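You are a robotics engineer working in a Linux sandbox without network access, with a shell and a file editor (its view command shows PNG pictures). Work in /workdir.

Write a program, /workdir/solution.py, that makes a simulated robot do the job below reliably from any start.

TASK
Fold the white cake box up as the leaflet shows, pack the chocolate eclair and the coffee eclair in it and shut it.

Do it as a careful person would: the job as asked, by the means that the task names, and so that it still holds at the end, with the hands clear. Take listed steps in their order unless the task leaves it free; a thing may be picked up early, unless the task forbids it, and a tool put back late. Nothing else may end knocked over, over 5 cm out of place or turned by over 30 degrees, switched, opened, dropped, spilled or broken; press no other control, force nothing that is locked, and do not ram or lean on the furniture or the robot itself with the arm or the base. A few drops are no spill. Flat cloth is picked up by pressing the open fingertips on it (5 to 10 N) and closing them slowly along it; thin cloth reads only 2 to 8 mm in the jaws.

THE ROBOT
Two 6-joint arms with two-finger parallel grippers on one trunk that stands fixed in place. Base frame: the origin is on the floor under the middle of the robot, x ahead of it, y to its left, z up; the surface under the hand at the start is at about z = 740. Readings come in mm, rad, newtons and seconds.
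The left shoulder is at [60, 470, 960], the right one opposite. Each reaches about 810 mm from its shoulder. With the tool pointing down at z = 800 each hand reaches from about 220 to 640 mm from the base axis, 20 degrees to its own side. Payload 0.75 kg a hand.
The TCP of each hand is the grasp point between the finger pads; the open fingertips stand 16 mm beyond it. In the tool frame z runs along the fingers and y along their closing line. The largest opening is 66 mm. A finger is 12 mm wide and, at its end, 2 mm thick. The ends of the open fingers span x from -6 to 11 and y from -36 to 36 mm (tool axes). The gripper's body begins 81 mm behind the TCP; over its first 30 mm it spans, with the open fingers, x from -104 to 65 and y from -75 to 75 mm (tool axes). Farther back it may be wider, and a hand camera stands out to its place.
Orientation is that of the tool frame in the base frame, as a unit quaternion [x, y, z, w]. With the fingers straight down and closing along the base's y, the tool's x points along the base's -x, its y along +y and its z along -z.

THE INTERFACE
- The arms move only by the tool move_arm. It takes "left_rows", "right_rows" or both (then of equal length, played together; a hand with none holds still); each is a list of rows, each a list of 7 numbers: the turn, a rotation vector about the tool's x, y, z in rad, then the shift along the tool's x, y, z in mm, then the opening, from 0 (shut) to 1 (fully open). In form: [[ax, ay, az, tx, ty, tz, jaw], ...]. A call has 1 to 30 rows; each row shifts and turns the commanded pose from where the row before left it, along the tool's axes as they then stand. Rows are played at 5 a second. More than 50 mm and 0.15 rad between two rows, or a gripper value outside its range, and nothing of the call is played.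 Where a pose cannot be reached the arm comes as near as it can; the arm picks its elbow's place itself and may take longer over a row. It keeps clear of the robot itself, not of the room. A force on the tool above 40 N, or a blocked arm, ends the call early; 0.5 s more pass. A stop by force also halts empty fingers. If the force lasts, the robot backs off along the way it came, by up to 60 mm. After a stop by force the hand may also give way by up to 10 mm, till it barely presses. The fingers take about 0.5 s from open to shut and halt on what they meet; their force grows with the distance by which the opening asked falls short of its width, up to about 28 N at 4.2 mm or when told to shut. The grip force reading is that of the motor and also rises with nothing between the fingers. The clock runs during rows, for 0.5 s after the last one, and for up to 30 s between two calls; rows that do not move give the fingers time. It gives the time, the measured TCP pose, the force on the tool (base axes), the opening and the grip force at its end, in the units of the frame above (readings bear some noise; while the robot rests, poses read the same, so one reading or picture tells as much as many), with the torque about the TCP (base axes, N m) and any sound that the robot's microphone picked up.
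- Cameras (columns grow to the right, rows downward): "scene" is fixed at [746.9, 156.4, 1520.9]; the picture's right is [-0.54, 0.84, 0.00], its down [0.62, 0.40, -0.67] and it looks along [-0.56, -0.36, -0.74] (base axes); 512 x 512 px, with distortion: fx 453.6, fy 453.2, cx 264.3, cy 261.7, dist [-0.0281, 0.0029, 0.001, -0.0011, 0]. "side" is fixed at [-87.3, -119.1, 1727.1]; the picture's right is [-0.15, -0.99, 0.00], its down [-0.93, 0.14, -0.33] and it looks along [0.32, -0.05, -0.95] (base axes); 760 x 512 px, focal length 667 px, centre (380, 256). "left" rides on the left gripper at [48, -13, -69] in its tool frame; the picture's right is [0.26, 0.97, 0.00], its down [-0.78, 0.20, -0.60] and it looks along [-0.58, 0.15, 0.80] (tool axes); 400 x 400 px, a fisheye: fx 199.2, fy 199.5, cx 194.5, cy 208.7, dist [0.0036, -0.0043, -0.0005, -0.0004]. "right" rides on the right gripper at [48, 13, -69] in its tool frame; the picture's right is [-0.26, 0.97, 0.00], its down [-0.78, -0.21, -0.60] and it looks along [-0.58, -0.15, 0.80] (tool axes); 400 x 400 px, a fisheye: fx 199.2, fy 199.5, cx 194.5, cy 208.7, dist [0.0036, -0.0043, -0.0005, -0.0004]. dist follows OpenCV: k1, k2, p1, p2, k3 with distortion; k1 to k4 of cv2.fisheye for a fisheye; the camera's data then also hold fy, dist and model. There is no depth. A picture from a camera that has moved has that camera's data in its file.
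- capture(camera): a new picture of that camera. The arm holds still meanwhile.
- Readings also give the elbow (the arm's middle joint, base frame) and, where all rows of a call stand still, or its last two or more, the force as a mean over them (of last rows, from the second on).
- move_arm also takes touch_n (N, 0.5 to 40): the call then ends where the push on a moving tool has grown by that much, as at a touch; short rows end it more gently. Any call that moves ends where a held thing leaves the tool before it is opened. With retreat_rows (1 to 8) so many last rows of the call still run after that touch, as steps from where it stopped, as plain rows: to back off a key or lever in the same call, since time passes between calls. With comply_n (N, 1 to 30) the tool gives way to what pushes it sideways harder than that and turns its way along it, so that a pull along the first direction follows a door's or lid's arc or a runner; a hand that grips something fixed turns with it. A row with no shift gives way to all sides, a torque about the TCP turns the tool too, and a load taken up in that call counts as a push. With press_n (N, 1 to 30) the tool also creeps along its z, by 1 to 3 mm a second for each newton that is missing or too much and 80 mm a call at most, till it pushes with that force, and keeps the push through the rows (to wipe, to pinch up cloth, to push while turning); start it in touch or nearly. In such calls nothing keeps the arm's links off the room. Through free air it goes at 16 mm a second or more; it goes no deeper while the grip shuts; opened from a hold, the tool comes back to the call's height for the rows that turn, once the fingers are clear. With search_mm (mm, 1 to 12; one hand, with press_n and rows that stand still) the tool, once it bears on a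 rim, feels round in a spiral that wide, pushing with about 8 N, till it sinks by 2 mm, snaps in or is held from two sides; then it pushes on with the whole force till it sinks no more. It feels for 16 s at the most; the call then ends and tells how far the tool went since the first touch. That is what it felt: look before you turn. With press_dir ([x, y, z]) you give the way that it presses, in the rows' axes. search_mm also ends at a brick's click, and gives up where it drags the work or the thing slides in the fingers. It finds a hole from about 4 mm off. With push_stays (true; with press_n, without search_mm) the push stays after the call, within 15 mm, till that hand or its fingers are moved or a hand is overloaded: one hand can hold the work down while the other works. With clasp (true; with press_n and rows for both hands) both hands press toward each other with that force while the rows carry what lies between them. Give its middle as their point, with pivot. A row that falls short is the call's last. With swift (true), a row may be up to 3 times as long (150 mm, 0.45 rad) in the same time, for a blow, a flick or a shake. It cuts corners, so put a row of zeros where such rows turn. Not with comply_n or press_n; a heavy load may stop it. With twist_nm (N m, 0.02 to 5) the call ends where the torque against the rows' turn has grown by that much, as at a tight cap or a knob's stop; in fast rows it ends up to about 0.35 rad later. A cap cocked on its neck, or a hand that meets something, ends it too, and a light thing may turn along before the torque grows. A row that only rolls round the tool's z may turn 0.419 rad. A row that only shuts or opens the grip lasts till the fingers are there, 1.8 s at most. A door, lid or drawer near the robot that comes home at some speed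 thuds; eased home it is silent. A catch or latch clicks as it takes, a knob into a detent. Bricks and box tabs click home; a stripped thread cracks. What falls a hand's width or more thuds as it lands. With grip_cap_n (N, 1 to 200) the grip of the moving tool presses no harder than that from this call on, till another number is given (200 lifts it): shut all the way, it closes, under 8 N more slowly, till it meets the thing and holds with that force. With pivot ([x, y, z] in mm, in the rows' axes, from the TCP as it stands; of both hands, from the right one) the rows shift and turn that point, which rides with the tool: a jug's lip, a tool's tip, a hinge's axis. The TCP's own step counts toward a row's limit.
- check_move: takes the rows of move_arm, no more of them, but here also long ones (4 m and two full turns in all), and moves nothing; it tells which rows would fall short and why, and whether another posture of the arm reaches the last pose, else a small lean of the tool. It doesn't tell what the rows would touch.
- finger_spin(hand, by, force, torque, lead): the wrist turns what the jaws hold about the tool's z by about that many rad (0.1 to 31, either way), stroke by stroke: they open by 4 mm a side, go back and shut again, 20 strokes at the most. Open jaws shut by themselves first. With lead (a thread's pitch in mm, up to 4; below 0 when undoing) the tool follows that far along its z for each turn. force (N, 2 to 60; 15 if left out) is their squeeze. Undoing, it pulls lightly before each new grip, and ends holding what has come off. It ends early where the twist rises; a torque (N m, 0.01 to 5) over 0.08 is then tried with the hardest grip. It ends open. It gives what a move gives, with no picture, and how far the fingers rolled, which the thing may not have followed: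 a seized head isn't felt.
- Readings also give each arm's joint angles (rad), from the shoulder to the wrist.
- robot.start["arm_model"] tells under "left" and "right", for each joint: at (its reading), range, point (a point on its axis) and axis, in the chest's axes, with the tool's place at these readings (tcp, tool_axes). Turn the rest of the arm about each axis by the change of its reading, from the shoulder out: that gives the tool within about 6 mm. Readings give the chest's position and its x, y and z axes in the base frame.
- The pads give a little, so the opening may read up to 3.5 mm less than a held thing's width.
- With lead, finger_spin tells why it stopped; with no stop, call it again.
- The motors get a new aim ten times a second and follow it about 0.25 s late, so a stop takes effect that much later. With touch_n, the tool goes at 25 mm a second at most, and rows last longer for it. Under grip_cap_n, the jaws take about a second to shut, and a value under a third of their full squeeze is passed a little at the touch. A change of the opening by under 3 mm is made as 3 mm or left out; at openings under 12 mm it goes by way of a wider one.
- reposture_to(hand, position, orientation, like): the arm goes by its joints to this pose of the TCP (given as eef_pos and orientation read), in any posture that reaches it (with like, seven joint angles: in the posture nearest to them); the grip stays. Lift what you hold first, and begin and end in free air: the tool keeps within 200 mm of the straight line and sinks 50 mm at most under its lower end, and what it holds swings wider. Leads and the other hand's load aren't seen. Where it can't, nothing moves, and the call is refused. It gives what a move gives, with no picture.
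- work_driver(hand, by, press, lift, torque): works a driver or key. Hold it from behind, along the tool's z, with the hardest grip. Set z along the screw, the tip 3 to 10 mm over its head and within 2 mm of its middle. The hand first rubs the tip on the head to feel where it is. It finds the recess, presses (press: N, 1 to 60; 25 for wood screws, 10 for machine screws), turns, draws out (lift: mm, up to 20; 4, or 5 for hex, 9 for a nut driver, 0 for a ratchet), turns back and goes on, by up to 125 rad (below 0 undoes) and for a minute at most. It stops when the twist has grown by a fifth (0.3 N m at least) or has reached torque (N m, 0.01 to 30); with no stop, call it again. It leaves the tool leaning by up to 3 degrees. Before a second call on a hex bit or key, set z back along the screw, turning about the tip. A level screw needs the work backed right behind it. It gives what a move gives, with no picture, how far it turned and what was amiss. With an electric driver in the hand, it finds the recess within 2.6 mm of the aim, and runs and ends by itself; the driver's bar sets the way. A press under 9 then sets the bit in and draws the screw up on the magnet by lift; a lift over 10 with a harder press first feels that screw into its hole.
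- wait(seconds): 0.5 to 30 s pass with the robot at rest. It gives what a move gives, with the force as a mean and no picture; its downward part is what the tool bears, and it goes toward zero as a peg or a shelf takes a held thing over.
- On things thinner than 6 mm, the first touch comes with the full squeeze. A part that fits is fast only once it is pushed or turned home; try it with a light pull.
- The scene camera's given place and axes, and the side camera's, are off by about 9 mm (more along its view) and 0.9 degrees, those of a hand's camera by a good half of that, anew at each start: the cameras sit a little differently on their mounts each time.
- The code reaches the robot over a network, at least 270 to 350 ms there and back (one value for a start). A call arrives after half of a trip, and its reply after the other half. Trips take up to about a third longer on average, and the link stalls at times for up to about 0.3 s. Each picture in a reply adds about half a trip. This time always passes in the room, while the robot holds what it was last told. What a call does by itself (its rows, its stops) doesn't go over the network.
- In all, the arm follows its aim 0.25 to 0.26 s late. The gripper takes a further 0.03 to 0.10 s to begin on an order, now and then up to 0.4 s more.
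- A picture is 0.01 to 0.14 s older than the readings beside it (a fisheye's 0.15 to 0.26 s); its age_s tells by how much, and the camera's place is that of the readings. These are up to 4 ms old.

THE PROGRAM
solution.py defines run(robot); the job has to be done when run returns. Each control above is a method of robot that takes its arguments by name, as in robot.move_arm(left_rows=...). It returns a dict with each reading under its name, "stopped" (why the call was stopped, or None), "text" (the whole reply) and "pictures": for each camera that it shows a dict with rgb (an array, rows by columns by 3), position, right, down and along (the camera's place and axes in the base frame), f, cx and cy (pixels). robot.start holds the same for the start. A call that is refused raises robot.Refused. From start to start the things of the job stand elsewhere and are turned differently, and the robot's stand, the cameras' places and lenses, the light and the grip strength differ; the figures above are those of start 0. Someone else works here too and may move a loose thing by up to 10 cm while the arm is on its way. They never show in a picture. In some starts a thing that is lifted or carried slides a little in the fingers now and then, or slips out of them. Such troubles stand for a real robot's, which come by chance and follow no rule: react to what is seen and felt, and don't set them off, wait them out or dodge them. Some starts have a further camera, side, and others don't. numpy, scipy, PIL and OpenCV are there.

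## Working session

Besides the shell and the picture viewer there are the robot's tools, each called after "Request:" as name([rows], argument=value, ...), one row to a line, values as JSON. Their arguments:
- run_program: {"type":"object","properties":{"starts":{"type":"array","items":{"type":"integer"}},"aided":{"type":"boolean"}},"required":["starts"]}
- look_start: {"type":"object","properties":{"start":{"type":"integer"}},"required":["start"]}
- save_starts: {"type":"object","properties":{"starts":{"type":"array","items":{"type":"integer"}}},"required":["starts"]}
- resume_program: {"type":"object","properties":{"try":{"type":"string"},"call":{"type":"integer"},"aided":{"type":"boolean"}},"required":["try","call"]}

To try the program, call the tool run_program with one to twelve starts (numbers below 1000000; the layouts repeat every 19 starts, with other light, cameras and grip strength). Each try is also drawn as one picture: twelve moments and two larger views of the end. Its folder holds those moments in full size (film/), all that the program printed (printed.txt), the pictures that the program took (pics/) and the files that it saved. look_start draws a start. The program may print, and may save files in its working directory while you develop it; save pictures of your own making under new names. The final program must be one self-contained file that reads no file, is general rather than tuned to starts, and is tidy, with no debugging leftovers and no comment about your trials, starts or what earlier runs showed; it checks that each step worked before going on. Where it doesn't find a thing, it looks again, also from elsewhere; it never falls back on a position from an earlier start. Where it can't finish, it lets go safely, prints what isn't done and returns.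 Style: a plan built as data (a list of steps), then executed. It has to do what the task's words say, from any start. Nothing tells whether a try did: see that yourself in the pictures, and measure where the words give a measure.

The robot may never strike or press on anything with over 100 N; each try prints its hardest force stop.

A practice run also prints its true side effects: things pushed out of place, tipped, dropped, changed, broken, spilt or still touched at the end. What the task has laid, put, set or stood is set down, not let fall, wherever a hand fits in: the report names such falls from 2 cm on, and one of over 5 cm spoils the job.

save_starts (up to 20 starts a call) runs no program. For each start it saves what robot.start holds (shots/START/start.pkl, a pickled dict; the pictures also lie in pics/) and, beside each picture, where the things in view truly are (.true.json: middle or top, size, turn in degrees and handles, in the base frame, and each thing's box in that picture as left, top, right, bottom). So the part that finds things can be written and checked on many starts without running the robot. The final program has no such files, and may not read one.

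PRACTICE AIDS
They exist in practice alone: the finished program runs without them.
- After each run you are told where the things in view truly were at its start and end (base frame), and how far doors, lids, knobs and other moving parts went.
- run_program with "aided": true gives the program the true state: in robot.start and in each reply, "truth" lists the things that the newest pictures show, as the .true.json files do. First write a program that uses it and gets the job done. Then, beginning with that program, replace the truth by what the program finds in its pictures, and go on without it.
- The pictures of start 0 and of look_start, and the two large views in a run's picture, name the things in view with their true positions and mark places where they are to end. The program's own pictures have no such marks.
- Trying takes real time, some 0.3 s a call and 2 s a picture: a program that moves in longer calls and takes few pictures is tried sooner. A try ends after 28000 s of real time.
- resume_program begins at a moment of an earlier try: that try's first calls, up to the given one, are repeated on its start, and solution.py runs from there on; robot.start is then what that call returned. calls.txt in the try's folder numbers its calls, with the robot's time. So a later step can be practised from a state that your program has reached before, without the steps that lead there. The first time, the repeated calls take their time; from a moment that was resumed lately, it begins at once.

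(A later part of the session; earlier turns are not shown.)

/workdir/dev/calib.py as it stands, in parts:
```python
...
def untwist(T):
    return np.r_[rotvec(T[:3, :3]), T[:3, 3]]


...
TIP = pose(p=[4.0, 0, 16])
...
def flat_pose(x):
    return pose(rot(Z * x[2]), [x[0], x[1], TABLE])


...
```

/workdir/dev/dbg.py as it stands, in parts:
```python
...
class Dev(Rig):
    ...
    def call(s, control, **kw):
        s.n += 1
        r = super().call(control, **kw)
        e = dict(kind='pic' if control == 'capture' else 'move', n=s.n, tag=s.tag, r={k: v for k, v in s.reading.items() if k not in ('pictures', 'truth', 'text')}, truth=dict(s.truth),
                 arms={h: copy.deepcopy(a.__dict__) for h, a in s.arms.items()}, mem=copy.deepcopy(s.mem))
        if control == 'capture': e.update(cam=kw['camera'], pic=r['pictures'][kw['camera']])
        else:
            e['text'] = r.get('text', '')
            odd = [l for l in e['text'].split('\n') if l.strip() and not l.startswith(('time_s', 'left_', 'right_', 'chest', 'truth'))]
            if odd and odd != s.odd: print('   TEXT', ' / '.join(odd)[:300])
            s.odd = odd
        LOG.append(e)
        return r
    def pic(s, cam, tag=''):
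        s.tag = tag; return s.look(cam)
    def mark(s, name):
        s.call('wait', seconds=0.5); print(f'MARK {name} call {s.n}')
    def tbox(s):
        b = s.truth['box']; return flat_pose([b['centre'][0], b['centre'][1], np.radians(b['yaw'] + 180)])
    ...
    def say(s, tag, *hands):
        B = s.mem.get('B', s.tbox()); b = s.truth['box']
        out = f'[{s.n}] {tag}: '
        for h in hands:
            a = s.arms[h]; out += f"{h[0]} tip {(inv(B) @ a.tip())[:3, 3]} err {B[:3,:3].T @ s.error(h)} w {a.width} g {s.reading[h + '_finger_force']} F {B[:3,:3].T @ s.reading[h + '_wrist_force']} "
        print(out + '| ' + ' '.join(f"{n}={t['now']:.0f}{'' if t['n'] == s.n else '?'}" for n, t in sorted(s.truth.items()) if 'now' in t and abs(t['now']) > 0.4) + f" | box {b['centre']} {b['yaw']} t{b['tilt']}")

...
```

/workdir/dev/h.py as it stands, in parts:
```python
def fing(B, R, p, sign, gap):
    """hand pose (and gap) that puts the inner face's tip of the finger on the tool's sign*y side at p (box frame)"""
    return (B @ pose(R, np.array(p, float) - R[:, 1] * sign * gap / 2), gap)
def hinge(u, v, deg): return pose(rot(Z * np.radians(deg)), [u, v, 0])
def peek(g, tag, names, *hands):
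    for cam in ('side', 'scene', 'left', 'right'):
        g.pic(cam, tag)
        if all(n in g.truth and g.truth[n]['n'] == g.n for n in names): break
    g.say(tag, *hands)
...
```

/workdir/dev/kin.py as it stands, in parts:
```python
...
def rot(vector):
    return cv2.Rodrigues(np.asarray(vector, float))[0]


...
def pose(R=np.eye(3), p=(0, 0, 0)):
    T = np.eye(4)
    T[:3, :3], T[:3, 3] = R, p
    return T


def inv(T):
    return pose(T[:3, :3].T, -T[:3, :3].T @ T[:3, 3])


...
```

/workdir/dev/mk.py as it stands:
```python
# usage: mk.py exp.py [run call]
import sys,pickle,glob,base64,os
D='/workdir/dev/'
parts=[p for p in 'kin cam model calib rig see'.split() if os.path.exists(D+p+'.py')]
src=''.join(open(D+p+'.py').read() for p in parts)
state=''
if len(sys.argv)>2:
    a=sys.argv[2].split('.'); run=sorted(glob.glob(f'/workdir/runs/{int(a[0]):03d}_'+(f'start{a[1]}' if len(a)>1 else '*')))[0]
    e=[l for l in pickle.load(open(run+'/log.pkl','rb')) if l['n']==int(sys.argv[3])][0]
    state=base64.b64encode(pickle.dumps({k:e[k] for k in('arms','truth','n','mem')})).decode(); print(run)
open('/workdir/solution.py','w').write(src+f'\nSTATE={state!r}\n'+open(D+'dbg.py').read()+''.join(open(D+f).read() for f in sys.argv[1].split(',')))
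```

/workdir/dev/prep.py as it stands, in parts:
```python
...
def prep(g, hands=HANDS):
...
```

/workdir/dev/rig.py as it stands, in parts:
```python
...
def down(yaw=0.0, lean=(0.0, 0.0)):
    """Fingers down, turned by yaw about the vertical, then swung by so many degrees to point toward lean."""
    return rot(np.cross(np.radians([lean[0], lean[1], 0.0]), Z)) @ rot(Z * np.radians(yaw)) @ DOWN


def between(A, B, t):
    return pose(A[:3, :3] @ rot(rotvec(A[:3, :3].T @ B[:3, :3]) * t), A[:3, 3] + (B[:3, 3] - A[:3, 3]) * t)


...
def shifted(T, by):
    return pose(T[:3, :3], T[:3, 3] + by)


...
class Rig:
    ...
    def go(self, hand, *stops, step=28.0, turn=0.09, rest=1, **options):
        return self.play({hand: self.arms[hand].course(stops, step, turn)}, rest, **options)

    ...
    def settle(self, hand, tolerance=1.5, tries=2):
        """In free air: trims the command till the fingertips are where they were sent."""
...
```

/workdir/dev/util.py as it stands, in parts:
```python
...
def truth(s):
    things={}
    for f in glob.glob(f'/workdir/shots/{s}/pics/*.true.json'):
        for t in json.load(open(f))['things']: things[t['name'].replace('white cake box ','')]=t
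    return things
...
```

Request:
resume_program(try="016_start13", call=67, aided=true)

```text
start 13: the program ran to its end; ended at 201 s after 25 calls; force stops 0; side effects: none; picture: runs/017_start13/film.png
truly, at the start (base frame, mm): white cake box middle [326.0, -93.0, 741.0], turned 166.0 degrees; chocolate eclair middle [421.0, 221.0, 756.0], turned -158.0 degrees; white cake box inside top [326.0, -95.0, 743.0], turned 166.0 degrees; coffee eclair middle [351.0, 193.0, 756.0], turned -158.0 degrees; white cake box back wall middle [299.0, -201.0, 741.0], turned to -0.0 degrees (shut 90.0, open 0.0); white cake box left side middle [429.0, -119.0, 741.0], turned to 0.0 degrees (shut 90.0, open 0.0); white cake box right side middle [223.0, -67.0, 741.0], turned to 0.0 degrees (shut 90.0, open 0.0); white cake box front wall middle [353.0, 15.0, 741.0], turned to -0.0 degrees (shut 90.0, open 0.0); white cake box left back ear middle [402.0, -226.0, 741.0], turned to 0.0 degrees (shut 90.0, open 0.0); white cake box right back ear middle [197.0, -175.0, 741.0], turned to 0.0 degrees (shut 90.0, open 0.0); white cake box wall top middle [360.0, 42.0, 741.0], turned to -0.0 degrees (shut 90.0, open 0.0); white cake box left front ear middle [456.0, -10.0, 741.0], turned to -0.0 degrees (shut 90.0, open 0.0); small baking tray middle [386.0, 207.0, 745.0], turned -158.0 degrees; white cake box right front ear middle [251.0, 42.0, 741.0], turned to -0.0 degrees (shut 90.0, open 0.0); white cake box inner wall middle [367.0, 69.0, 741.0], turned to 0.0 degrees (shut 90.0, open 0.0); white cake box lid middle [274.0, -304.0, 741.0], turned to 0.0 degrees (shut 90.0, open 0.0)
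truly, at the end (base frame, mm): white cake box middle [311.0, -101.0, 741.0], turned 164.0 degrees; chocolate eclair middle [421.0, 221.0, 756.0], turned -158.0 degrees; white cake box inside top [310.0, -103.0, 743.0], turned 164.0 degrees; coffee eclair middle [351.0, 193.0, 756.0], turned -158.0 degrees; white cake box left side middle [392.0, -125.0, 766.0], turned to 82.1 degrees (shut 90.0, open 0.0); white cake box left front ear middle [424.0, -17.0, 766.0], turned to 0.7 degrees (shut 90.0, open 0.0); white cake box left back ear middle [361.0, -231.0, 766.0], turned to 0.5 degrees (shut 90.0, open 0.0); white cake box front wall middle [342.0, 6.0, 742.0], turned to 0.1 degrees (shut 90.0, open 0.0); white cake box back wall middle [280.0, -208.0, 742.0], turned to 0.0 degrees (shut 90.0, open 0.0); white cake box wall top middle [350.0, 33.0, 742.0], turned to -0.1 degrees (shut 90.0, open 0.0); white cake box inner wall middle [358.0, 59.0, 742.0], turned to -0.0 degrees (shut 90.0, open 0.0); white cake box right side middle [209.0, -71.0, 742.0], turned to 0.2 degrees (shut 90.0, open 0.0); cake box leaflet middle [626.0, -170.0, 873.0], turned -97.0 degrees; white cake box right front ear middle [241.0, 37.0, 742.0], turned to 0.3 degrees (shut 90.0, open 0.0); white cake box right back ear middle [178.0, -178.0, 742.0], turned to 0.3 degrees (shut 90.0, open 0.0); white cake box left lid wing middle [341.0, -340.0, 742.0], turned to 0.1 degrees (shut 90.0, open 0.0)
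truly, parts that move: white cake box back wall turns from 90 (shut) to 0 (open) degrees: -0 at the start, -0 to 0.2 on the way, 0 at the end; white cake box left side turns from 90 (shut) to 0 (open) degrees: 0 at the start, 0 to 143 on the way, 82.1 at the end; white cake box right side turns from 90 (shut) to 0 (open) degrees: 0 at the start, 0 to 0.2 on the way, 0.2 at the end; white cake box front wall turns from 90 (shut) to 0 (open) degrees: -0 at the start, -0 to 0.4 on the way, 0.1 at the end; white cake box left back ear turns from 90 (shut) to 0 (open) degrees: 0 at the start, -13.7 to 0.5 on the way, 0.5 at the end; white cake box right back ear turns from 90 (shut) to 0 (open) degrees: 0 at the start, 0 to 0.3 on the way, 0.3 at the end; white cake box wall top turns from 90 (shut) to 0 (open) degrees: -0 at the start, -0.1 to -0 on the way, -0.1 at the end; white cake box left front ear turns from 90 (shut) to 0 (open) degrees: -0 at the start, -13.4 to 0.7 on the way, 0.7 at the end
[69] held: r tip [74.9 -0.6  2.4] err [-1.  -0.6 -3.5] w 2.2 g 20.5 F [ 0.7  3.2 20.9] | far side=124 | box [320.0, -96.0, 741.0] 164.0 t0
   TEXT right joints allow a turn about the tool's z of: [3.491, -2.443]
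[71] open: r tip [95.2 -1.5  1.7] err [ 2.7 -1.5 -1.3] w 41.2 g 0.0 F [-3.8 -9.2 24.1] | far side=74 | box [319.0, -97.0, 741.0] 164.0 t0
[73] up: r tip [105.1  -0.7  69.8] err [-0.4 -0.7 -0.2] w 65.7 g 0.1 F [-0.4 -0.6 -7.1] | far side=74 | box [316.0, -98.0, 741.0] 164.0 t0
   TEXT right joints allow a turn about the tool's z of: [2.967, -2.967]
[76] placed: r tip [68.  -9.3 13. ] err [-0.7  0.6 -1.3] w 64.3 g 0.1 F [-2.3 -7.1 27.2] | far side=74 | box [316.0, -98.0, 741.0] 164.0 t0
   TEXT right joints allow a turn about the tool's z of: [2.618, -3.316]
[78] 30 55: r tip [ 61.8 -10.1  15.5] err [ 0.3 -0.3 -1.2] w 53.3 g 0.0 F [ 1.   2.  23.6] | far side=89 | box [317.0, -98.0, 741.0] 164.0 t0
   TEXT right joints allow a turn about the tool's z of: [2.443, -3.491]
[80] 38 45: r tip [ 55.6 -10.   15.6] err [ 0.1 -0.3 -1.3] w 43.8 g 0.1 F [ 1.7  4.5 23. ] | far side=106 | box [317.0, -98.0, 741.0] 164.0 t0
   TEXT right joints allow a turn about the tool's z of: [2.443, -3.665]
[82] 42 35: r tip [ 53.  -10.4  13.7] err [ 2.3 -0.8 -1. ] w 34.2 g 0.2 F [ 2.3  5.4 20.7] | far side=118 | box [317.0, -98.0, 741.0] 164.0 t0
   TEXT right joints allow a turn about the tool's z of: [2.269, -3.665]
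[84] 42 25: r tip [ 51.9 -11.6   9.9] err [ 4.9 -2.  -1.5] w 23.5 g 0.0 F [ 2.7  3.9 22. ] | far back ear=-1 far front ear=-1 far side=129 | box [317.0, -99.0, 741.0] 164.0 t0
[86] 42 18: r tip [ 51.8 -12.5   7.8] err [ 7.4 -3.  -1.2] w 17.4 g 5.4 F [ 4.2  0.5 21.5] | far back ear=-8 far front ear=-8 far side=138 | box [317.0, -99.0, 741.0] 164.0 t0
[88] 42 12: r tip [ 52.2 -12.6   8.2] err [10.  -3.2  1.2] w 12.7 g 9.0 F [ 4.5 -1.3 23.2] | far back ear=-14 far front ear=-13 far side=143 | box [317.0, -99.0, 741.0] 164.0 t0
   TEXT right joints allow a turn about the tool's z of: [2.967, -2.967]
[90] open: r tip [ 74.4 -13.5  13.1] err [ 5.7 -3.6 -1.1] w 64.5 g 0.1 F [ 0.  -5.5 22.2] | far back ear=0 far front ear=1 far side=82 | box [314.0, -99.0, 741.0] 164.0 t0
   TEXT right joints allow a turn about the tool's z of: [3.142, -2.967]
[92] up: r tip [ 68.8 -12.5 101.2] err [ 0.1 -2.5 -0.1] w 65.9 g 0.1 F [-0.2 -0.4 -7.8] | far back ear=0 far front ear=1 far side=82 | box [311.0, -101.0, 741.0] 164.0 t0
```

```bash
cd /workdir
sed -i "s/if l.strip() and not l.startswith/if l.strip() and 'joints allow' not in l and not l.startswith/" dev/dbg.py
cat > dev/e8.py <<'E'
def main(g):
    B = g.mem['B']; h = 'right'; a = g.arms[h]
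    H = B @ hinge(81.5, 0, 0)
    def f(th, gap, z=3, cmd=None, off=13): return fing(H, down(90, (th, 0)), (-off, 0, z), 1, gap)[0], gap if cmd is None else cmd
    look = lambda t: peek(g, t, ['far side'], h)
    for t in (4, 10, 20, 30, 60, 120):
        for k in range(0, t, 30): g.call('wait', seconds=min(30, t))
        look(f'held {t}')
        g.go(h, f(25, 50), rest=1); look('open')
        g.go(h, f(40, 9, cmd=0), rest=1)
E
python3 dev/mk.py h.py,e8.py 16 67
```

```text
/workdir/runs/016_start13
```

Request:
resume_program(try="016_start13", call=67, aided=true)

```text
start 13: the program ran to its end; ended at 423 s after 34 calls; force stops 2, the hardest at 40 N; side effects: cake box is still touched; cake box left side is still touched; picture: runs/018_start13/film.png
truly, at the start (base frame, mm): white cake box middle [326.0, -93.0, 741.0], turned 166.0 degrees; chocolate eclair middle [421.0, 221.0, 756.0], turned -158.0 degrees; white cake box inside top [326.0, -95.0, 743.0], turned 166.0 degrees; coffee eclair middle [351.0, 193.0, 756.0], turned -158.0 degrees; white cake box back wall middle [299.0, -201.0, 741.0], turned to -0.0 degrees (shut 90.0, open 0.0); white cake box left side middle [429.0, -119.0, 741.0], turned to 0.0 degrees (shut 90.0, open 0.0); white cake box right side middle [223.0, -67.0, 741.0], turned to 0.0 degrees (shut 90.0, open 0.0); white cake box front wall middle [353.0, 15.0, 741.0], turned to -0.0 degrees (shut 90.0, open 0.0); white cake box left back ear middle [402.0, -226.0, 741.0], turned to 0.0 degrees (shut 90.0, open 0.0); white cake box right back ear middle [197.0, -175.0, 741.0], turned to 0.0 degrees (shut 90.0, open 0.0); white cake box wall top middle [360.0, 42.0, 741.0], turned to -0.0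 degrees (shut 90.0, open 0.0); white cake box left front ear middle [456.0, -10.0, 741.0], turned to -0.0 degrees (shut 90.0, open 0.0); small baking tray middle [386.0, 207.0, 745.0], turned -158.0 degrees; white cake box right front ear middle [251.0, 42.0, 741.0], turned to -0.0 degrees (shut 90.0, open 0.0); white cake box inner wall middle [367.0, 69.0, 741.0], turned to 0.0 degrees (shut 90.0, open 0.0); white cake box lid middle [274.0, -304.0, 741.0], turned to 0.0 degrees (shut 90.0, open 0.0)
truly, at the end (base frame, mm): white cake box middle [324.0, -104.0, 741.0], turned 164.0 degrees; chocolate eclair middle [421.0, 221.0, 756.0], turned -158.0 degrees; white cake box inside top [324.0, -106.0, 743.0], turned 164.0 degrees; coffee eclair middle [351.0, 193.0, 756.0], turned -158.0 degrees; white cake box left side middle [389.0, -122.0, 762.0], turned to 124.5 degrees (shut 90.0, open 0.0); white cake box left front ear middle [420.0, -14.0, 762.0], turned to -0.2 degrees (shut 90.0, open 0.0); white cake box left back ear middle [360.0, -229.0, 762.0], turned to 0.0 degrees (shut 90.0, open 0.0); white cake box front wall middle [354.0, 3.0, 742.0], turned to 0.7 degrees (shut 90.0, open 0.0); white cake box back wall middle [294.0, -211.0, 742.0], turned to 0.1 degrees (shut 90.0, open 0.0); white cake box wall top middle [362.0, 30.0, 742.0], turned to -0.2 degrees (shut 90.0, open 0.0); white cake box inner wall middle [369.0, 56.0, 742.0], turned to -0.1 degrees (shut 90.0, open 0.0); white cake box right side middle [222.0, -75.0, 742.0], turned to 0.3 degrees (shut 90.0, open 0.0); white cake box right front ear middle [253.0, 33.0, 742.0], turned to 0.3 degrees (shut 90.0, open 0.0); white cake box right back ear middle [193.0, -182.0, 742.0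], turned to 0.2 degrees (shut 90.0, open 0.0); white cake box left lid wing middle [358.0, -342.0, 742.0], turned to 0.1 degrees (shut 90.0, open 0.0); cake box leaflet middle [626.0, -170.0, 873.0], turned -97.0 degrees
truly, parts that move: white cake box back wall turns from 90 (shut) to 0 (open) degrees: -0 at the start, -0 to 0.1 on the way, 0.1 at the end; white cake box left side turns from 90 (shut) to 0 (open) degrees: 0 at the start, 0 to 127.4 on the way, 124.5 at the end; white cake box right side turns from 90 (shut) to 0 (open) degrees: 0 at the start, 0 to 0.3 on the way, 0.3 at the end; white cake box front wall turns from 90 (shut) to 0 (open) degrees: -0 at the start, -0 to 0.9 on the way, 0.7 at the end; white cake box left back ear turns from 90 (shut) to 0 (open) degrees: 0 at the start, 0 to 0 on the way, 0 at the end; white cake box right back ear turns from 90 (shut) to 0 (open) degrees: 0 at the start, 0 to 0.2 on the way, 0.2 at the end; white cake box wall top turns from 90 (shut) to 0 (open) degrees: -0 at the start, -0.2 to -0 on the way, -0.2 at the end; white cake box left front ear turns from 90 (shut) to 0 (open) degrees: -0 at the start, -0.2 to -0 on the way, -0.2 at the end
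 [ 2.4 -2.6 -1.5] w 48.9 g 0.0 F [ 1.9 -0.1 11.8] | far side=71 front=0 | box [317.0, -97.0, 741.0] 164.0 t0
[74] held 10: r tip [74.1 -2.6  2.3] err [ 2.2 -2.6 -3.6] w 2.2 g 19.4 F [ 0.7  7.2 19.1] | far side=125 front=1 | box [319.0, -98.0, 741.0] 164.0 t0
[76] open: r tip [95.  -2.5 12.9] err [ 3.8 -2.5 -0.7] w 48.4 g 0.1 F [ 1.1  0.4 12.3] | far side=74 front=1 | box [318.0, -98.0, 741.0] 164.0 t0
[79] held 20: r tip [76.  -3.3  2.3] err [ 4.  -3.3 -3.6] w 2.2 g 20.7 F [ 2.1  3.  22.1] | far side=125 front=1 near front ear=0 | box [321.0, -99.0, 741.0] 164.0 t0
[81] open: r tip [96.6 -3.4 13.2] err [ 5.4 -3.4 -0.3] w 49.1 g 0.0 F [ 1.2 -2.5 11.9] | far side=74 front=1 near front ear=0 | box [319.0, -99.0, 741.0] 164.0 t0
   TEXT stops so far: 1, the hardest at 40 N / stopped in row 4 (right hand): the force on the tool passed its limit at 40 N (the readings are from after the stop); the commanded pose is now the measured one
stopped: stopped in row 4 (right hand): the force on the tool passed its limit at 40 N (the readings are from after the stop); the commanded pose is now the measured one
   TEXT stops so far: 1, the hardest at 40 N
[84] held 30: r tip [89.6 -3.3 11.9] err [0.4 0.1 0.6] w 31.4 g 0.5 F [0.6 0.3 0.4] | far side=80 front=1 near front ear=0 | box [321.0, -100.0, 741.0] 164.0 t0
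[86] open: r tip [97.6 -4.9 12.6] err [ 6.4 -4.9 -1. ] w 48.7 g 0.1 F [ 1.2 -5.7 12.6] | far side=74 front=1 near front ear=0 | box [321.0, -101.0, 741.0] 165.0 t0
[90] held 60: r tip [77.2 -5.2  3.4] err [ 5.2 -5.2 -2.5] w 2.1 g 19.5 F [ 2.7  0.5 21.2] | far side=127 front=1 | box [322.0, -103.0, 741.0] 164.0 t0
[92] open: r tip [98.7 -6.  12. ] err [ 7.5 -6.  -1.6] w 48.9 g 0.1 F [ 1.1 -5.1 14.4] | far side=76 front=1 | box [321.0, -103.0, 741.0] 164.0 t0
   TEXT stops so far: 2, the hardest at 40 N / stopped in row 3 (right hand): the force on the tool passed its limit at 40 N (the readings are from after the stop); the commanded pose is now the measured one
stopped: stopped in row 3 (right hand): the force on the tool passed its limit at 40 N (the readings are from after the stop); the commanded pose is now the measured one
   TEXT stops so far: 2, the hardest at 40 N
[98] held 120: r tip [92.5 -5.3 10.4] err [1.7 0.1 1.1] w 32.3 g 0.0 F [ 0.2 -0.6  0.1] | far side=76 front=1 | box [323.0, -103.0, 741.0] 164.0 t0
[100] open: r tip [99.7 -6.8 12.6] err [ 8.5 -6.8 -1. ] w 48.7 g 0.0 F [ 0.2 -5.8 14. ] | far side=76 front=0 | box [322.0, -103.0, 741.0] 165.0 t0
```

```bash
cd /workdir
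cat > dev/e8.py <<'E'
def probe(g, h, A, Bp, n=30):
    a = g.arms[h]; c = a.command; rows = []
    for T in [A] + [between(A, Bp, (k + 1) / (n - 1)) for k in range(n - 1)]:
        T = T @ inv(TIP); rows.append([*map(float, untwist(inv(c) @ T)), a.gap / 66]); c = T
    r = g.robot.check_move(**{h + '_rows': rows})
    return r
def main(g):
    r = probe(g, 'right', pose(down(90), [310, -200, 743]), pose(down(90), [165, -200, 743])); print({k: v for k, v in r.items() if k not in ('text', 'truth', 'pictures')}); print(r['text'])
    for yaw, lean, z in ((-90, (0, 0), 743), (0, (0, 0), 743), (180, (0, 0), 743), (90, (0, 0), 770), (90, (-20, 0), 743), (90, (40, 0), 743)):
        r = probe(g, 'right', pose(down(yaw, lean), [310 + lean[0] * 2.5, -200, z]), pose(down(yaw, lean), [165 + lean[0] * 2.5, -200, z])); print(yaw, lean, z, r['text'][:230])
E
python3 dev/mk.py h.py,e8.py 7 20
```

```text
/workdir/runs/007_start13
```

Request:
resume_program(try="007_start13", call=20, aided=true)

```text
start 13: the program ran to its end; ended at 55 s after 7 calls; force stops 0; side effects: none; picture: runs/019_start13/film.png
truly, at the start (base frame, mm): white cake box middle [326.0, -93.0, 741.0], turned 166.0 degrees; chocolate eclair middle [421.0, 221.0, 756.0], turned -158.0 degrees; white cake box inside top [326.0, -95.0, 743.0], turned 166.0 degrees; coffee eclair middle [351.0, 193.0, 756.0], turned -158.0 degrees; white cake box back wall middle [299.0, -201.0, 741.0], turned to -0.0 degrees (shut 90.0, open 0.0); white cake box left side middle [429.0, -119.0, 741.0], turned to 0.0 degrees (shut 90.0, open 0.0); white cake box right side middle [223.0, -67.0, 741.0], turned to 0.0 degrees (shut 90.0, open 0.0); white cake box front wall middle [353.0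, 15.0, 741.0], turned to -0.0 degrees (shut 90.0, open 0.0); white cake box left back ear middle [402.0, -226.0, 741.0], turned to 0.0 degrees (shut 90.0, open 0.0); white cake box right back ear middle [197.0, -175.0, 741.0], turned to 0.0 degrees (shut 90.0, open 0.0); white cake box wall top middle [360.0, 42.0, 741.0], turned to -0.0 degrees (shut 90.0, open 0.0); white cake box left front ear middle [456.0, -10.0, 741.0], turned to -0.0 degrees (shut 90.0, open 0.0); small baking tray middle [386.0, 207.0, 745.0], turned -158.0 degrees; white cake box right front ear middle [251.0, 42.0, 741.0], turned to -0.0 degrees (shut 90.0, open 0.0); white cake box inner wall middle [367.0, 69.0, 741.0], turned to 0.0 degrees (shut 90.0, open 0.0); white cake box lid middle [274.0, -304.0, 741.0], turned to 0.0 degrees (shut 90.0, open 0.0)
truly, at the end (base frame, mm): white cake box middle [326.0, -93.0, 741.0], turned 166.0 degrees; chocolate eclair middle [421.0, 221.0, 756.0], turned -158.0 degrees; white cake box inside top [326.0, -95.0, 743.0], turned 166.0 degrees; coffee eclair middle [351.0, 193.0, 756.0], turned -158.0 degrees; white cake box lid flap middle [249.0, -402.0, 741.0], turned to 0.0 degrees (shut 90.0, open 0.0); white cake box lid middle [274.0, -304.0, 741.0], turned to 0.0 degrees (shut 90.0, open 0.0); white cake box left lid wing middle [366.0, -330.0, 741.0], turned to 0.0 degrees (shut 90.0, open 0.0); small baking tray middle [386.0, 207.0, 745.0], turned -158.0 degrees; white cake box right lid wing middle [180.0, -284.0, 741.0], turned to 0.0 degrees (shut 90.0, open 0.0); white cake box back wall middle [299.0, -201.0, 741.0], turned to -0.0 degrees (shut 90.0, open 0.0); white cake box left back ear middle [402.0, -226.0, 741.0], turned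 to 0.0 degrees (shut 90.0, open 0.0); white cake box right back ear middle [197.0, -175.0, 741.0], turned to 0.0 degrees (shut 90.0, open 0.0); white cake box inner wall middle [367.0, 69.0, 741.0], turned to 0.0 degrees (shut 90.0, open 0.0); white cake box right front ear middle [251.0, 42.0, 741.0], turned to -0.0 degrees (shut 90.0, open 0.0); white cake box wall top middle [360.0, 42.0, 741.0], turned to -0.0 degrees (shut 90.0, open 0.0); white cake box left side middle [429.0, -119.0, 741.0], turned to 0.0 degrees (shut 90.0, open 0.0)
truly, parts that move: white cake box back wall turns from 90 (shut) to 0 (open) degrees: -0 at the start, -0 to -0 on the way, -0 at the end; white cake box left side turns from 90 (shut) to 0 (open) degrees: 0 at the start, 0 to 0 on the way, 0 at the end; white cake box right side turns from 90 (shut) to 0 (open) degrees: 0 at the start, 0 to 0 on the way, 0 at the end; white cake box front wall turns from 90 (shut) to 0 (open) degrees: -0 at the start, -0 to -0 on the way, -0 at the end; white cake box left back ear turns from 90 (shut) to 0 (open) degrees: 0 at the start, 0 to 0 on the way, 0 at the end; white cake box right back ear turns from 90 (shut) to 0 (open) degrees: 0 at the start, 0 to 0 on the way, 0 at the end; white cake box wall top turns from 90 (shut) to 0 (open) degrees: -0 at the start, -0 to -0 on the way, -0 at the end; white cake box left front ear turns from 90 (shut) to 0 (open) degrees: -0 at the start, -0 to -0 on the way, -0 at the end
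{'stopped': None, 'right hand would fall short': "row 13, 14, 15, 16, 17, 18, 19, 20, 21, 22, 23, 24, 25, 26, 27, 28, 29, 30 (row 13: the arm would meet the robot's body; short by 3.0 mm and 0.0 rad; no clear posture reaches the last pose from here)"}
right hand would fall short: row 13, 14, 15, 16, 17, 18, 19, 20, 21, 22, 23, 24, 25, 26, 27, 28, 29, 30 (row 13: the arm would meet the robot's body; short by 3.0 mm and 0.0 rad; no clear posture reaches the last pose from here)
-90 (0, 0) 743 right hand would fall short: row 13, 14, 15, 16, 17, 18, 19, 20, 21, 22, 23, 24, 25, 26, 27, 28, 29, 30 (row 13: the arm would meet the robot's body; short by 4.0 mm and 0.0 rad; no clear posture reaches the last pose from here)
0 (0, 0) 743 right hand would fall short: row 17, 18, 19, 20, 21, 22, 23, 24, 25, 26, 27, 28, 29, 30 (row 17: the arm would meet the robot's body; short by 4.0 mm and 0.0 rad; no clear posture reaches the last pose from here)
180 (0, 0) 743 right hand would fall short: row 1, 2, 3, 4, 5, 6, 7, 8, 9, 10, 11, 12, 13, 14, 15, 16, 17, 18, 19, 20, 21, 22, 23, 24, 25, 26, 27, 28, 29, 30 (row 1: joint 6 at its end (1 is at the shoulder); short by 78.0 mm and 0.803 rad; no c
90 (0, 0) 770 right hand would fall short: row 17, 18, 19, 20, 21, 22, 23, 24, 25, 26, 27, 28, 29, 30 (row 17: the arm would meet the robot's body; short by 7.0 mm and 0.0 rad; no clear posture reaches the last pose from here)
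90 (-20, 0) 743 right hand would fall short: row 11, 12, 13, 14, 15, 16, 17, 18, 19, 20, 21, 22, 23, 24, 25, 26, 27, 28, 29, 30 (row 11: the arm would meet the robot's body; short by 4.0 mm and 0.0 rad; no clear posture reaches the last pose from
90 (40, 0) 743 right hand would fall short: row 22, 23, 24, 25, 26, 27, 28, 29, 30 (row 22: the arm would meet the robot's body; short by 3.0 mm and 0.0 rad; no clear posture reaches the last pose from here)
```

```bash
cd /workdir && head -c 2500 runs/019*/printed.txt
```

```text
{'stopped': None, 'right hand would fall short': "row 13, 14, 15, 16, 17, 18, 19, 20, 21, 22, 23, 24, 25, 26, 27, 28, 29, 30 (row 13: the arm would meet the robot's body; short by 3.0 mm and 0.0 rad; no clear posture reaches the last pose from here)"}
right hand would fall short: row 13, 14, 15, 16, 17, 18, 19, 20, 21, 22, 23, 24, 25, 26, 27, 28, 29, 30 (row 13: the arm would meet the robot's body; short by 3.0 mm and 0.0 rad; no clear posture reaches the last pose from here)
-90 (0, 0) 743 right hand would fall short: row 13, 14, 15, 16, 17, 18, 19, 20, 21, 22, 23, 24, 25, 26, 27, 28, 29, 30 (row 13: the arm would meet the robot's body; short by 4.0 mm and 0.0 rad; no clear posture reaches the last pose from here)
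0 (0, 0) 743 right hand would fall short: row 17, 18, 19, 20, 21, 22, 23, 24, 25, 26, 27, 28, 29, 30 (row 17: the arm would meet the robot's body; short by 4.0 mm and 0.0 rad; no clear posture reaches the last pose from here)
180 (0, 0) 743 right hand would fall short: row 1, 2, 3, 4, 5, 6, 7, 8, 9, 10, 11, 12, 13, 14, 15, 16, 17, 18, 19, 20, 21, 22, 23, 24, 25, 26, 27, 28, 29, 30 (row 1: joint 6 at its end (1 is at the shoulder); short by 78.0 mm and 0.803 rad; no c
90 (0, 0) 770 right hand would fall short: row 17, 18, 19, 20, 21, 22, 23, 24, 25, 26, 27, 28, 29, 30 (row 17: the arm would meet the robot's body; short by 7.0 mm and 0.0 rad; no clear posture reaches the last pose from here)
90 (-20, 0) 743 right hand would fall short: row 11, 12, 13, 14, 15, 16, 17, 18, 19, 20, 21, 22, 23, 24, 25, 26, 27, 28, 29, 30 (row 11: the arm would meet the robot's body; short by 4.0 mm and 0.0 rad; no clear posture reaches the last pose from
90 (40, 0) 743 right hand would fall short: row 22, 23, 24, 25, 26, 27, 28, 29, 30 (row 22: the arm would meet the robot's body; short by 3.0 mm and 0.0 rad; no clear posture reaches the last pose from here)
```

```bash
cd /workdir
cat > dev/h.py <<'E'
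def fing(B, R, p, sign, gap):
    """hand pose (and gap) that puts the inner face's tip of the finger on the tool's sign*y side at p (box frame)"""
    return (B @ pose(R, np.array(p, float) - R[:, 1] * sign * gap / 2), gap)
def hinge(u, v, deg): return pose(rot(Z * np.radians(deg)), [u, v, 0])
def peek(g, tag, names, *hands):
    for cam in ('side', 'scene', 'left', 'right'):
        g.pic(cam, tag)
        if all(n in g.truth and g.truth[n]['n'] == g.n for n in names): break
    g.say(tag, *hands)
def where(g):
    g.pic('side', 'where'); g.mem['B'] = g.mem['dB'] @ g.tbox(); return g.mem['B']
def drag(g, h, to, at=(0, -40), yaw=0):
    a = g.arms[h]; B = where(g); G = pose(down(yaw), [*at, 3])
    g.go(h, (shifted(B @ G, Z * 80), 66)); g.go(h, B @ G, step=12, rest=0)
    a.push = -10 * Z; g.go(h, a.aim, rest=2)
    g.go(h, to @ G, step=8, turn=0.03, rest=2)
    a.push = 0 * Z; g.go(h, shifted(a.aim, Z * 80)); where(g); g.say('dragged', h)
def wall(g, h, Hb, L, name, yaw=90, over=(30, 42, 14)):
    a = g.arms[h]; H = where(g) @ Hb
    def f(th, gap, z=3, cmd=None, off=9): return fing(H, down(yaw, (th, 0)), (-off, 0, z), 1 if yaw > 0 else -1, gap)[0], gap if cmd is None else cmd
    look = lambda t: peek(g, t, [name], h)
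    def land(th, off):
        g.go(h, f(th, 66, 70, off=off)); g.go(h, f(th, 66, 12, off=off), step=14); g.settle(h)
        g.go(h, f(th, 66, off=off), step=3, rest=0)
        a.push = -20 * Z; g.go(h, a.aim, rest=3)
    def leave():
        a.push = 0 * Z; g.go(h, shifted(a.aim, Z * 70))
    land(-2, 9)
    for k in range(4):
        g.go(h, f(-2, L + 7, cmd=L - 9), rest=4, grip_cap_n=10); g.say('pinch', h)
        g.go(h, f(38, L, cmd=L - 12), turn=0.07, rest=12); look('lift'); ok = a.width > L - 6
        g.go(h, f(38, 66), f(-2, 66), rest=1); look('back')
        if ok: break
    g.go(h, f(-2, L + 3), f(-2, 35), f(5, 22), f(15, 10, cmd=3), step=2, rest=15, grip_cap_n=14); look('upright')
    g.go(h, f(15, 60), rest=1); leave(); H = where(g) @ Hb; look('rest')
    off, th, gap = over
    land(20, off)
    g.go(h, f(30, 55, off=off), f(38, 45, off=off), f(th, 35, off=off), f(th, gap, off=off), step=2, rest=2, grip_cap_n=28); g.call('wait', seconds=8); look('over')
    g.go(h, f(th, 66, off=off), f(20, 66, off=off), rest=1); leave(); look('done')
E
cat > dev/e7.py <<'E'
def main(g):
    prep(g); h = 'right'
    drag(g, h, flat_pose([385, -200, 0]))
    g.mark('dragged')
    wall(g, h, hinge(81.5, 0, 0), 49, 'far side')
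    wall(g, h, hinge(-81.5, 0, 180), 49, 'near side', yaw=-90)
    g.mark('sides')
E
python3 dev/mk.py prep.py,h.py,e7.py
```

```text
(no output)
```

Request:
run_program(starts=[2], aided=true)

```text
start 2: the program crashed; ended at 35 s after 15 calls; force stops 0; side effects: none; picture: runs/020_start2/film.png
truly, at the start (base frame, mm): white cake box middle [349.0, -236.0, 741.0], turned -177.0 degrees; chocolate eclair middle [478.0, 201.0, 756.0], turned -105.0 degrees; white cake box inside top [349.0, -238.0, 743.0], turned -177.0 degrees; coffee eclair middle [458.0, 127.0, 756.0], turned -105.0 degrees; white cake box left side middle [455.0, -230.0, 741.0], turned to 0.0 degrees (shut 90.0, open 0.0); white cake box left back ear middle [461.0, -341.0, 741.0], turned to 0.0 degrees (shut 90.0, open 0.0); white cake box back wall middle [355.0, -347.0, 741.0], turned to -0.0 degrees (shut 90.0, open 0.0); white cake box left front ear middle [448.0, -118.0, 741.0], turned to -0.0 degrees (shut 90.0, open 0.0); cake box leaflet middle [674.0, -267.0, 873.0], turned -89.0 degrees; white cake box front wall middle [343.0, -125.0, 741.0], turned to -0.0 degrees (shut 90.0, open 0.0); small baking tray middle [468.0, 164.0, 745.0], turned -105.0 degrees; white cake box right side middle [243.0, -242.0, 741.0], turned to 0.0 degrees (shut 90.0, open 0.0); white cake box left lid wing middle [457.0, -451.0, 741.0], turned to 0.0 degrees (shut 90.0, open 0.0); white cake box wall top middle [341.0, -97.0, 741.0], turned to -0.0 degrees (shut 90.0, open 0.0); white cake box right back ear middle [249.0, -352.0, 741.0], turned to 0.0 degrees (shut 90.0, open 0.0); white cake box lid middle [361.0, -453.0, 741.0], turned to 0.0 degrees (shut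 90.0, open 0.0)
truly, at the end (base frame, mm): white cake box middle [349.0, -236.0, 741.0], turned -177.0 degrees; chocolate eclair middle [478.0, 201.0, 756.0], turned -105.0 degrees; white cake box inside top [349.0, -238.0, 743.0], turned -177.0 degrees; coffee eclair middle [458.0, 127.0, 756.0], turned -105.0 degrees; white cake box right back ear middle [249.0, -352.0, 741.0], turned to 0.0 degrees (shut 90.0, open 0.0); white cake box back wall middle [355.0, -347.0, 741.0], turned to -0.0 degrees (shut 90.0, open 0.0); white cake box right lid wing middle [265.0, -462.0, 741.0], turned to 0.0 degrees (shut 90.0, open 0.0); white cake box lid middle [361.0, -453.0, 741.0], turned to 0.0 degrees (shut 90.0, open 0.0); white cake box right side middle [243.0, -242.0, 741.0], turned to 0.0 degrees (shut 90.0, open 0.0); white cake box left back ear middle [461.0, -341.0, 741.0], turned to 0.0 degrees (shut 90.0, open 0.0); white cake box left lid wing middle [457.0, -451.0, 741.0], turned to 0.0 degrees (shut 90.0, open 0.0); white cake box lid flap middle [367.0, -554.0, 741.0], turned to 0.0 degrees (shut 90.0, open 0.0); white cake box left side middle [455.0, -230.0, 741.0], turned to 0.0 degrees (shut 90.0, open 0.0); small baking tray middle [468.0, 164.0, 745.0], turned -105.0 degrees; white cake box right front ear middle [237.0, -130.0, 741.0], turned to -0.0 degrees (shut 90.0, open 0.0); white cake box front wall middle [343.0, -125.0, 741.0], turned to -0.0 degrees (shut 90.0, open 0.0)
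truly, parts that move: white cake box left side turns from 90 (shut) to 0 (open) degrees: 0 at the start, 0 to 0 on the way, 0 at the end; white cake box left back ear turns from 90 (shut) to 0 (open) degrees: 0 at the start, 0 to 0 on the way, 0 at the end; white cake box back wall turns from 90 (shut) to 0 (open) degrees: -0 at the start, -0 to -0 on the way, -0 at the end; white cake box left front ear turns from 90 (shut) to 0 (open) degrees: -0 at the start, -0 to -0 on the way, -0 at the end; white cake box front wall turns from 90 (shut) to 0 (open) degrees: -0 at the start, -0 to -0 on the way, -0 at the end; white cake box right side turns from 90 (shut) to 0 (open) degrees: 0 at the start, 0 to 0 on the way, 0 at the end; white cake box left lid wing turns from 90 (shut) to 0 (open) degrees: 0 at the start, 0 to 0 on the way, 0 at the end; white cake box wall top turns from 90 (shut) to 0 (open) degrees: -0 at the start, -0 to -0 on the way, -0 at the end
skip left 30 60 170
skip left 0 20 120
skip left 0 40 120
skip left -10 0 100
skip left -40 90 80
Traceback (most recent call last):
  File "solution.py", line 574, in run
    main(Dev(robot))
    ~~~~^^^^^^^^^^^^
  File "solution.py", line 642, in main
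    prep(g); h = 'right'
    ~~~~^^^
  File "solution.py", line 591, in prep
    mounts[h] = fit_mount(h, [(p, SPAN) for p, q in shots])
                ~~~~~~~~~^^^^^^^^^^^^^^^^^^^^^^^^^^^^^^^^^^
  File "solution.py", line 322, in fit_mount
    weight = 1 / (1 + (miss(x, found) / max(0.6, reach / 3)) ** 2) / max(1.0, reach / 3) / len(shots) ** 0.5
                       ~~~~^^^^^^^^^^
  File "solution.py", line 315, in miss
    return np.concatenate([((project(shot[0], apply(T, edge[0])) - target) * n).sum(1) * ok
           ~~~~~~~~~~~~~~^^^^^^^^^^^^^^^^^^^^^^^^^^^^^^^^^^^^^^^^^^^^^^^^^^^^^^^^^^^^^^^^^^
ValueError: need at least one array to concatenate
```

```bash
cd /workdir && head -c 1500 runs/020*/printed.txt
```

```text
skip left 30 60 170
skip left 0 20 120
skip left 0 40 120
skip left -10 0 100
skip left -40 90 80
Traceback (most recent call last):
  File "solution.py", line 574, in run
    main(Dev(robot))
    ~~~~^^^^^^^^^^^^
  File "solution.py", line 642, in main
    prep(g); h = 'right'
    ~~~~^^^
  File "solution.py", line 591, in prep
    mounts[h] = fit_mount(h, [(p, SPAN) for p, q in shots])
                ~~~~~~~~~^^^^^^^^^^^^^^^^^^^^^^^^^^^^^^^^^^
  File "solution.py", line 322, in fit_mount
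    weight = 1 / (1 + (miss(x, found) / max(0.6, reach / 3)) ** 2) / max(1.0, reach / 3) / len(shots) ** 0.5
                       ~~~~^^^^^^^^^^
  File "solution.py", line 315, in miss
    return np.concatenate([((project(shot[0], apply(T, edge[0])) - target) * n).sum(1) * ok
           ~~~~~~~~~~~~~~^^^^^^^^^^^^^^^^^^^^^^^^^^^^^^^^^^^^^^^^^^^^^^^^^^^^^^^^^^^^^^^^^^
ValueError: need at least one array to concatenate
```

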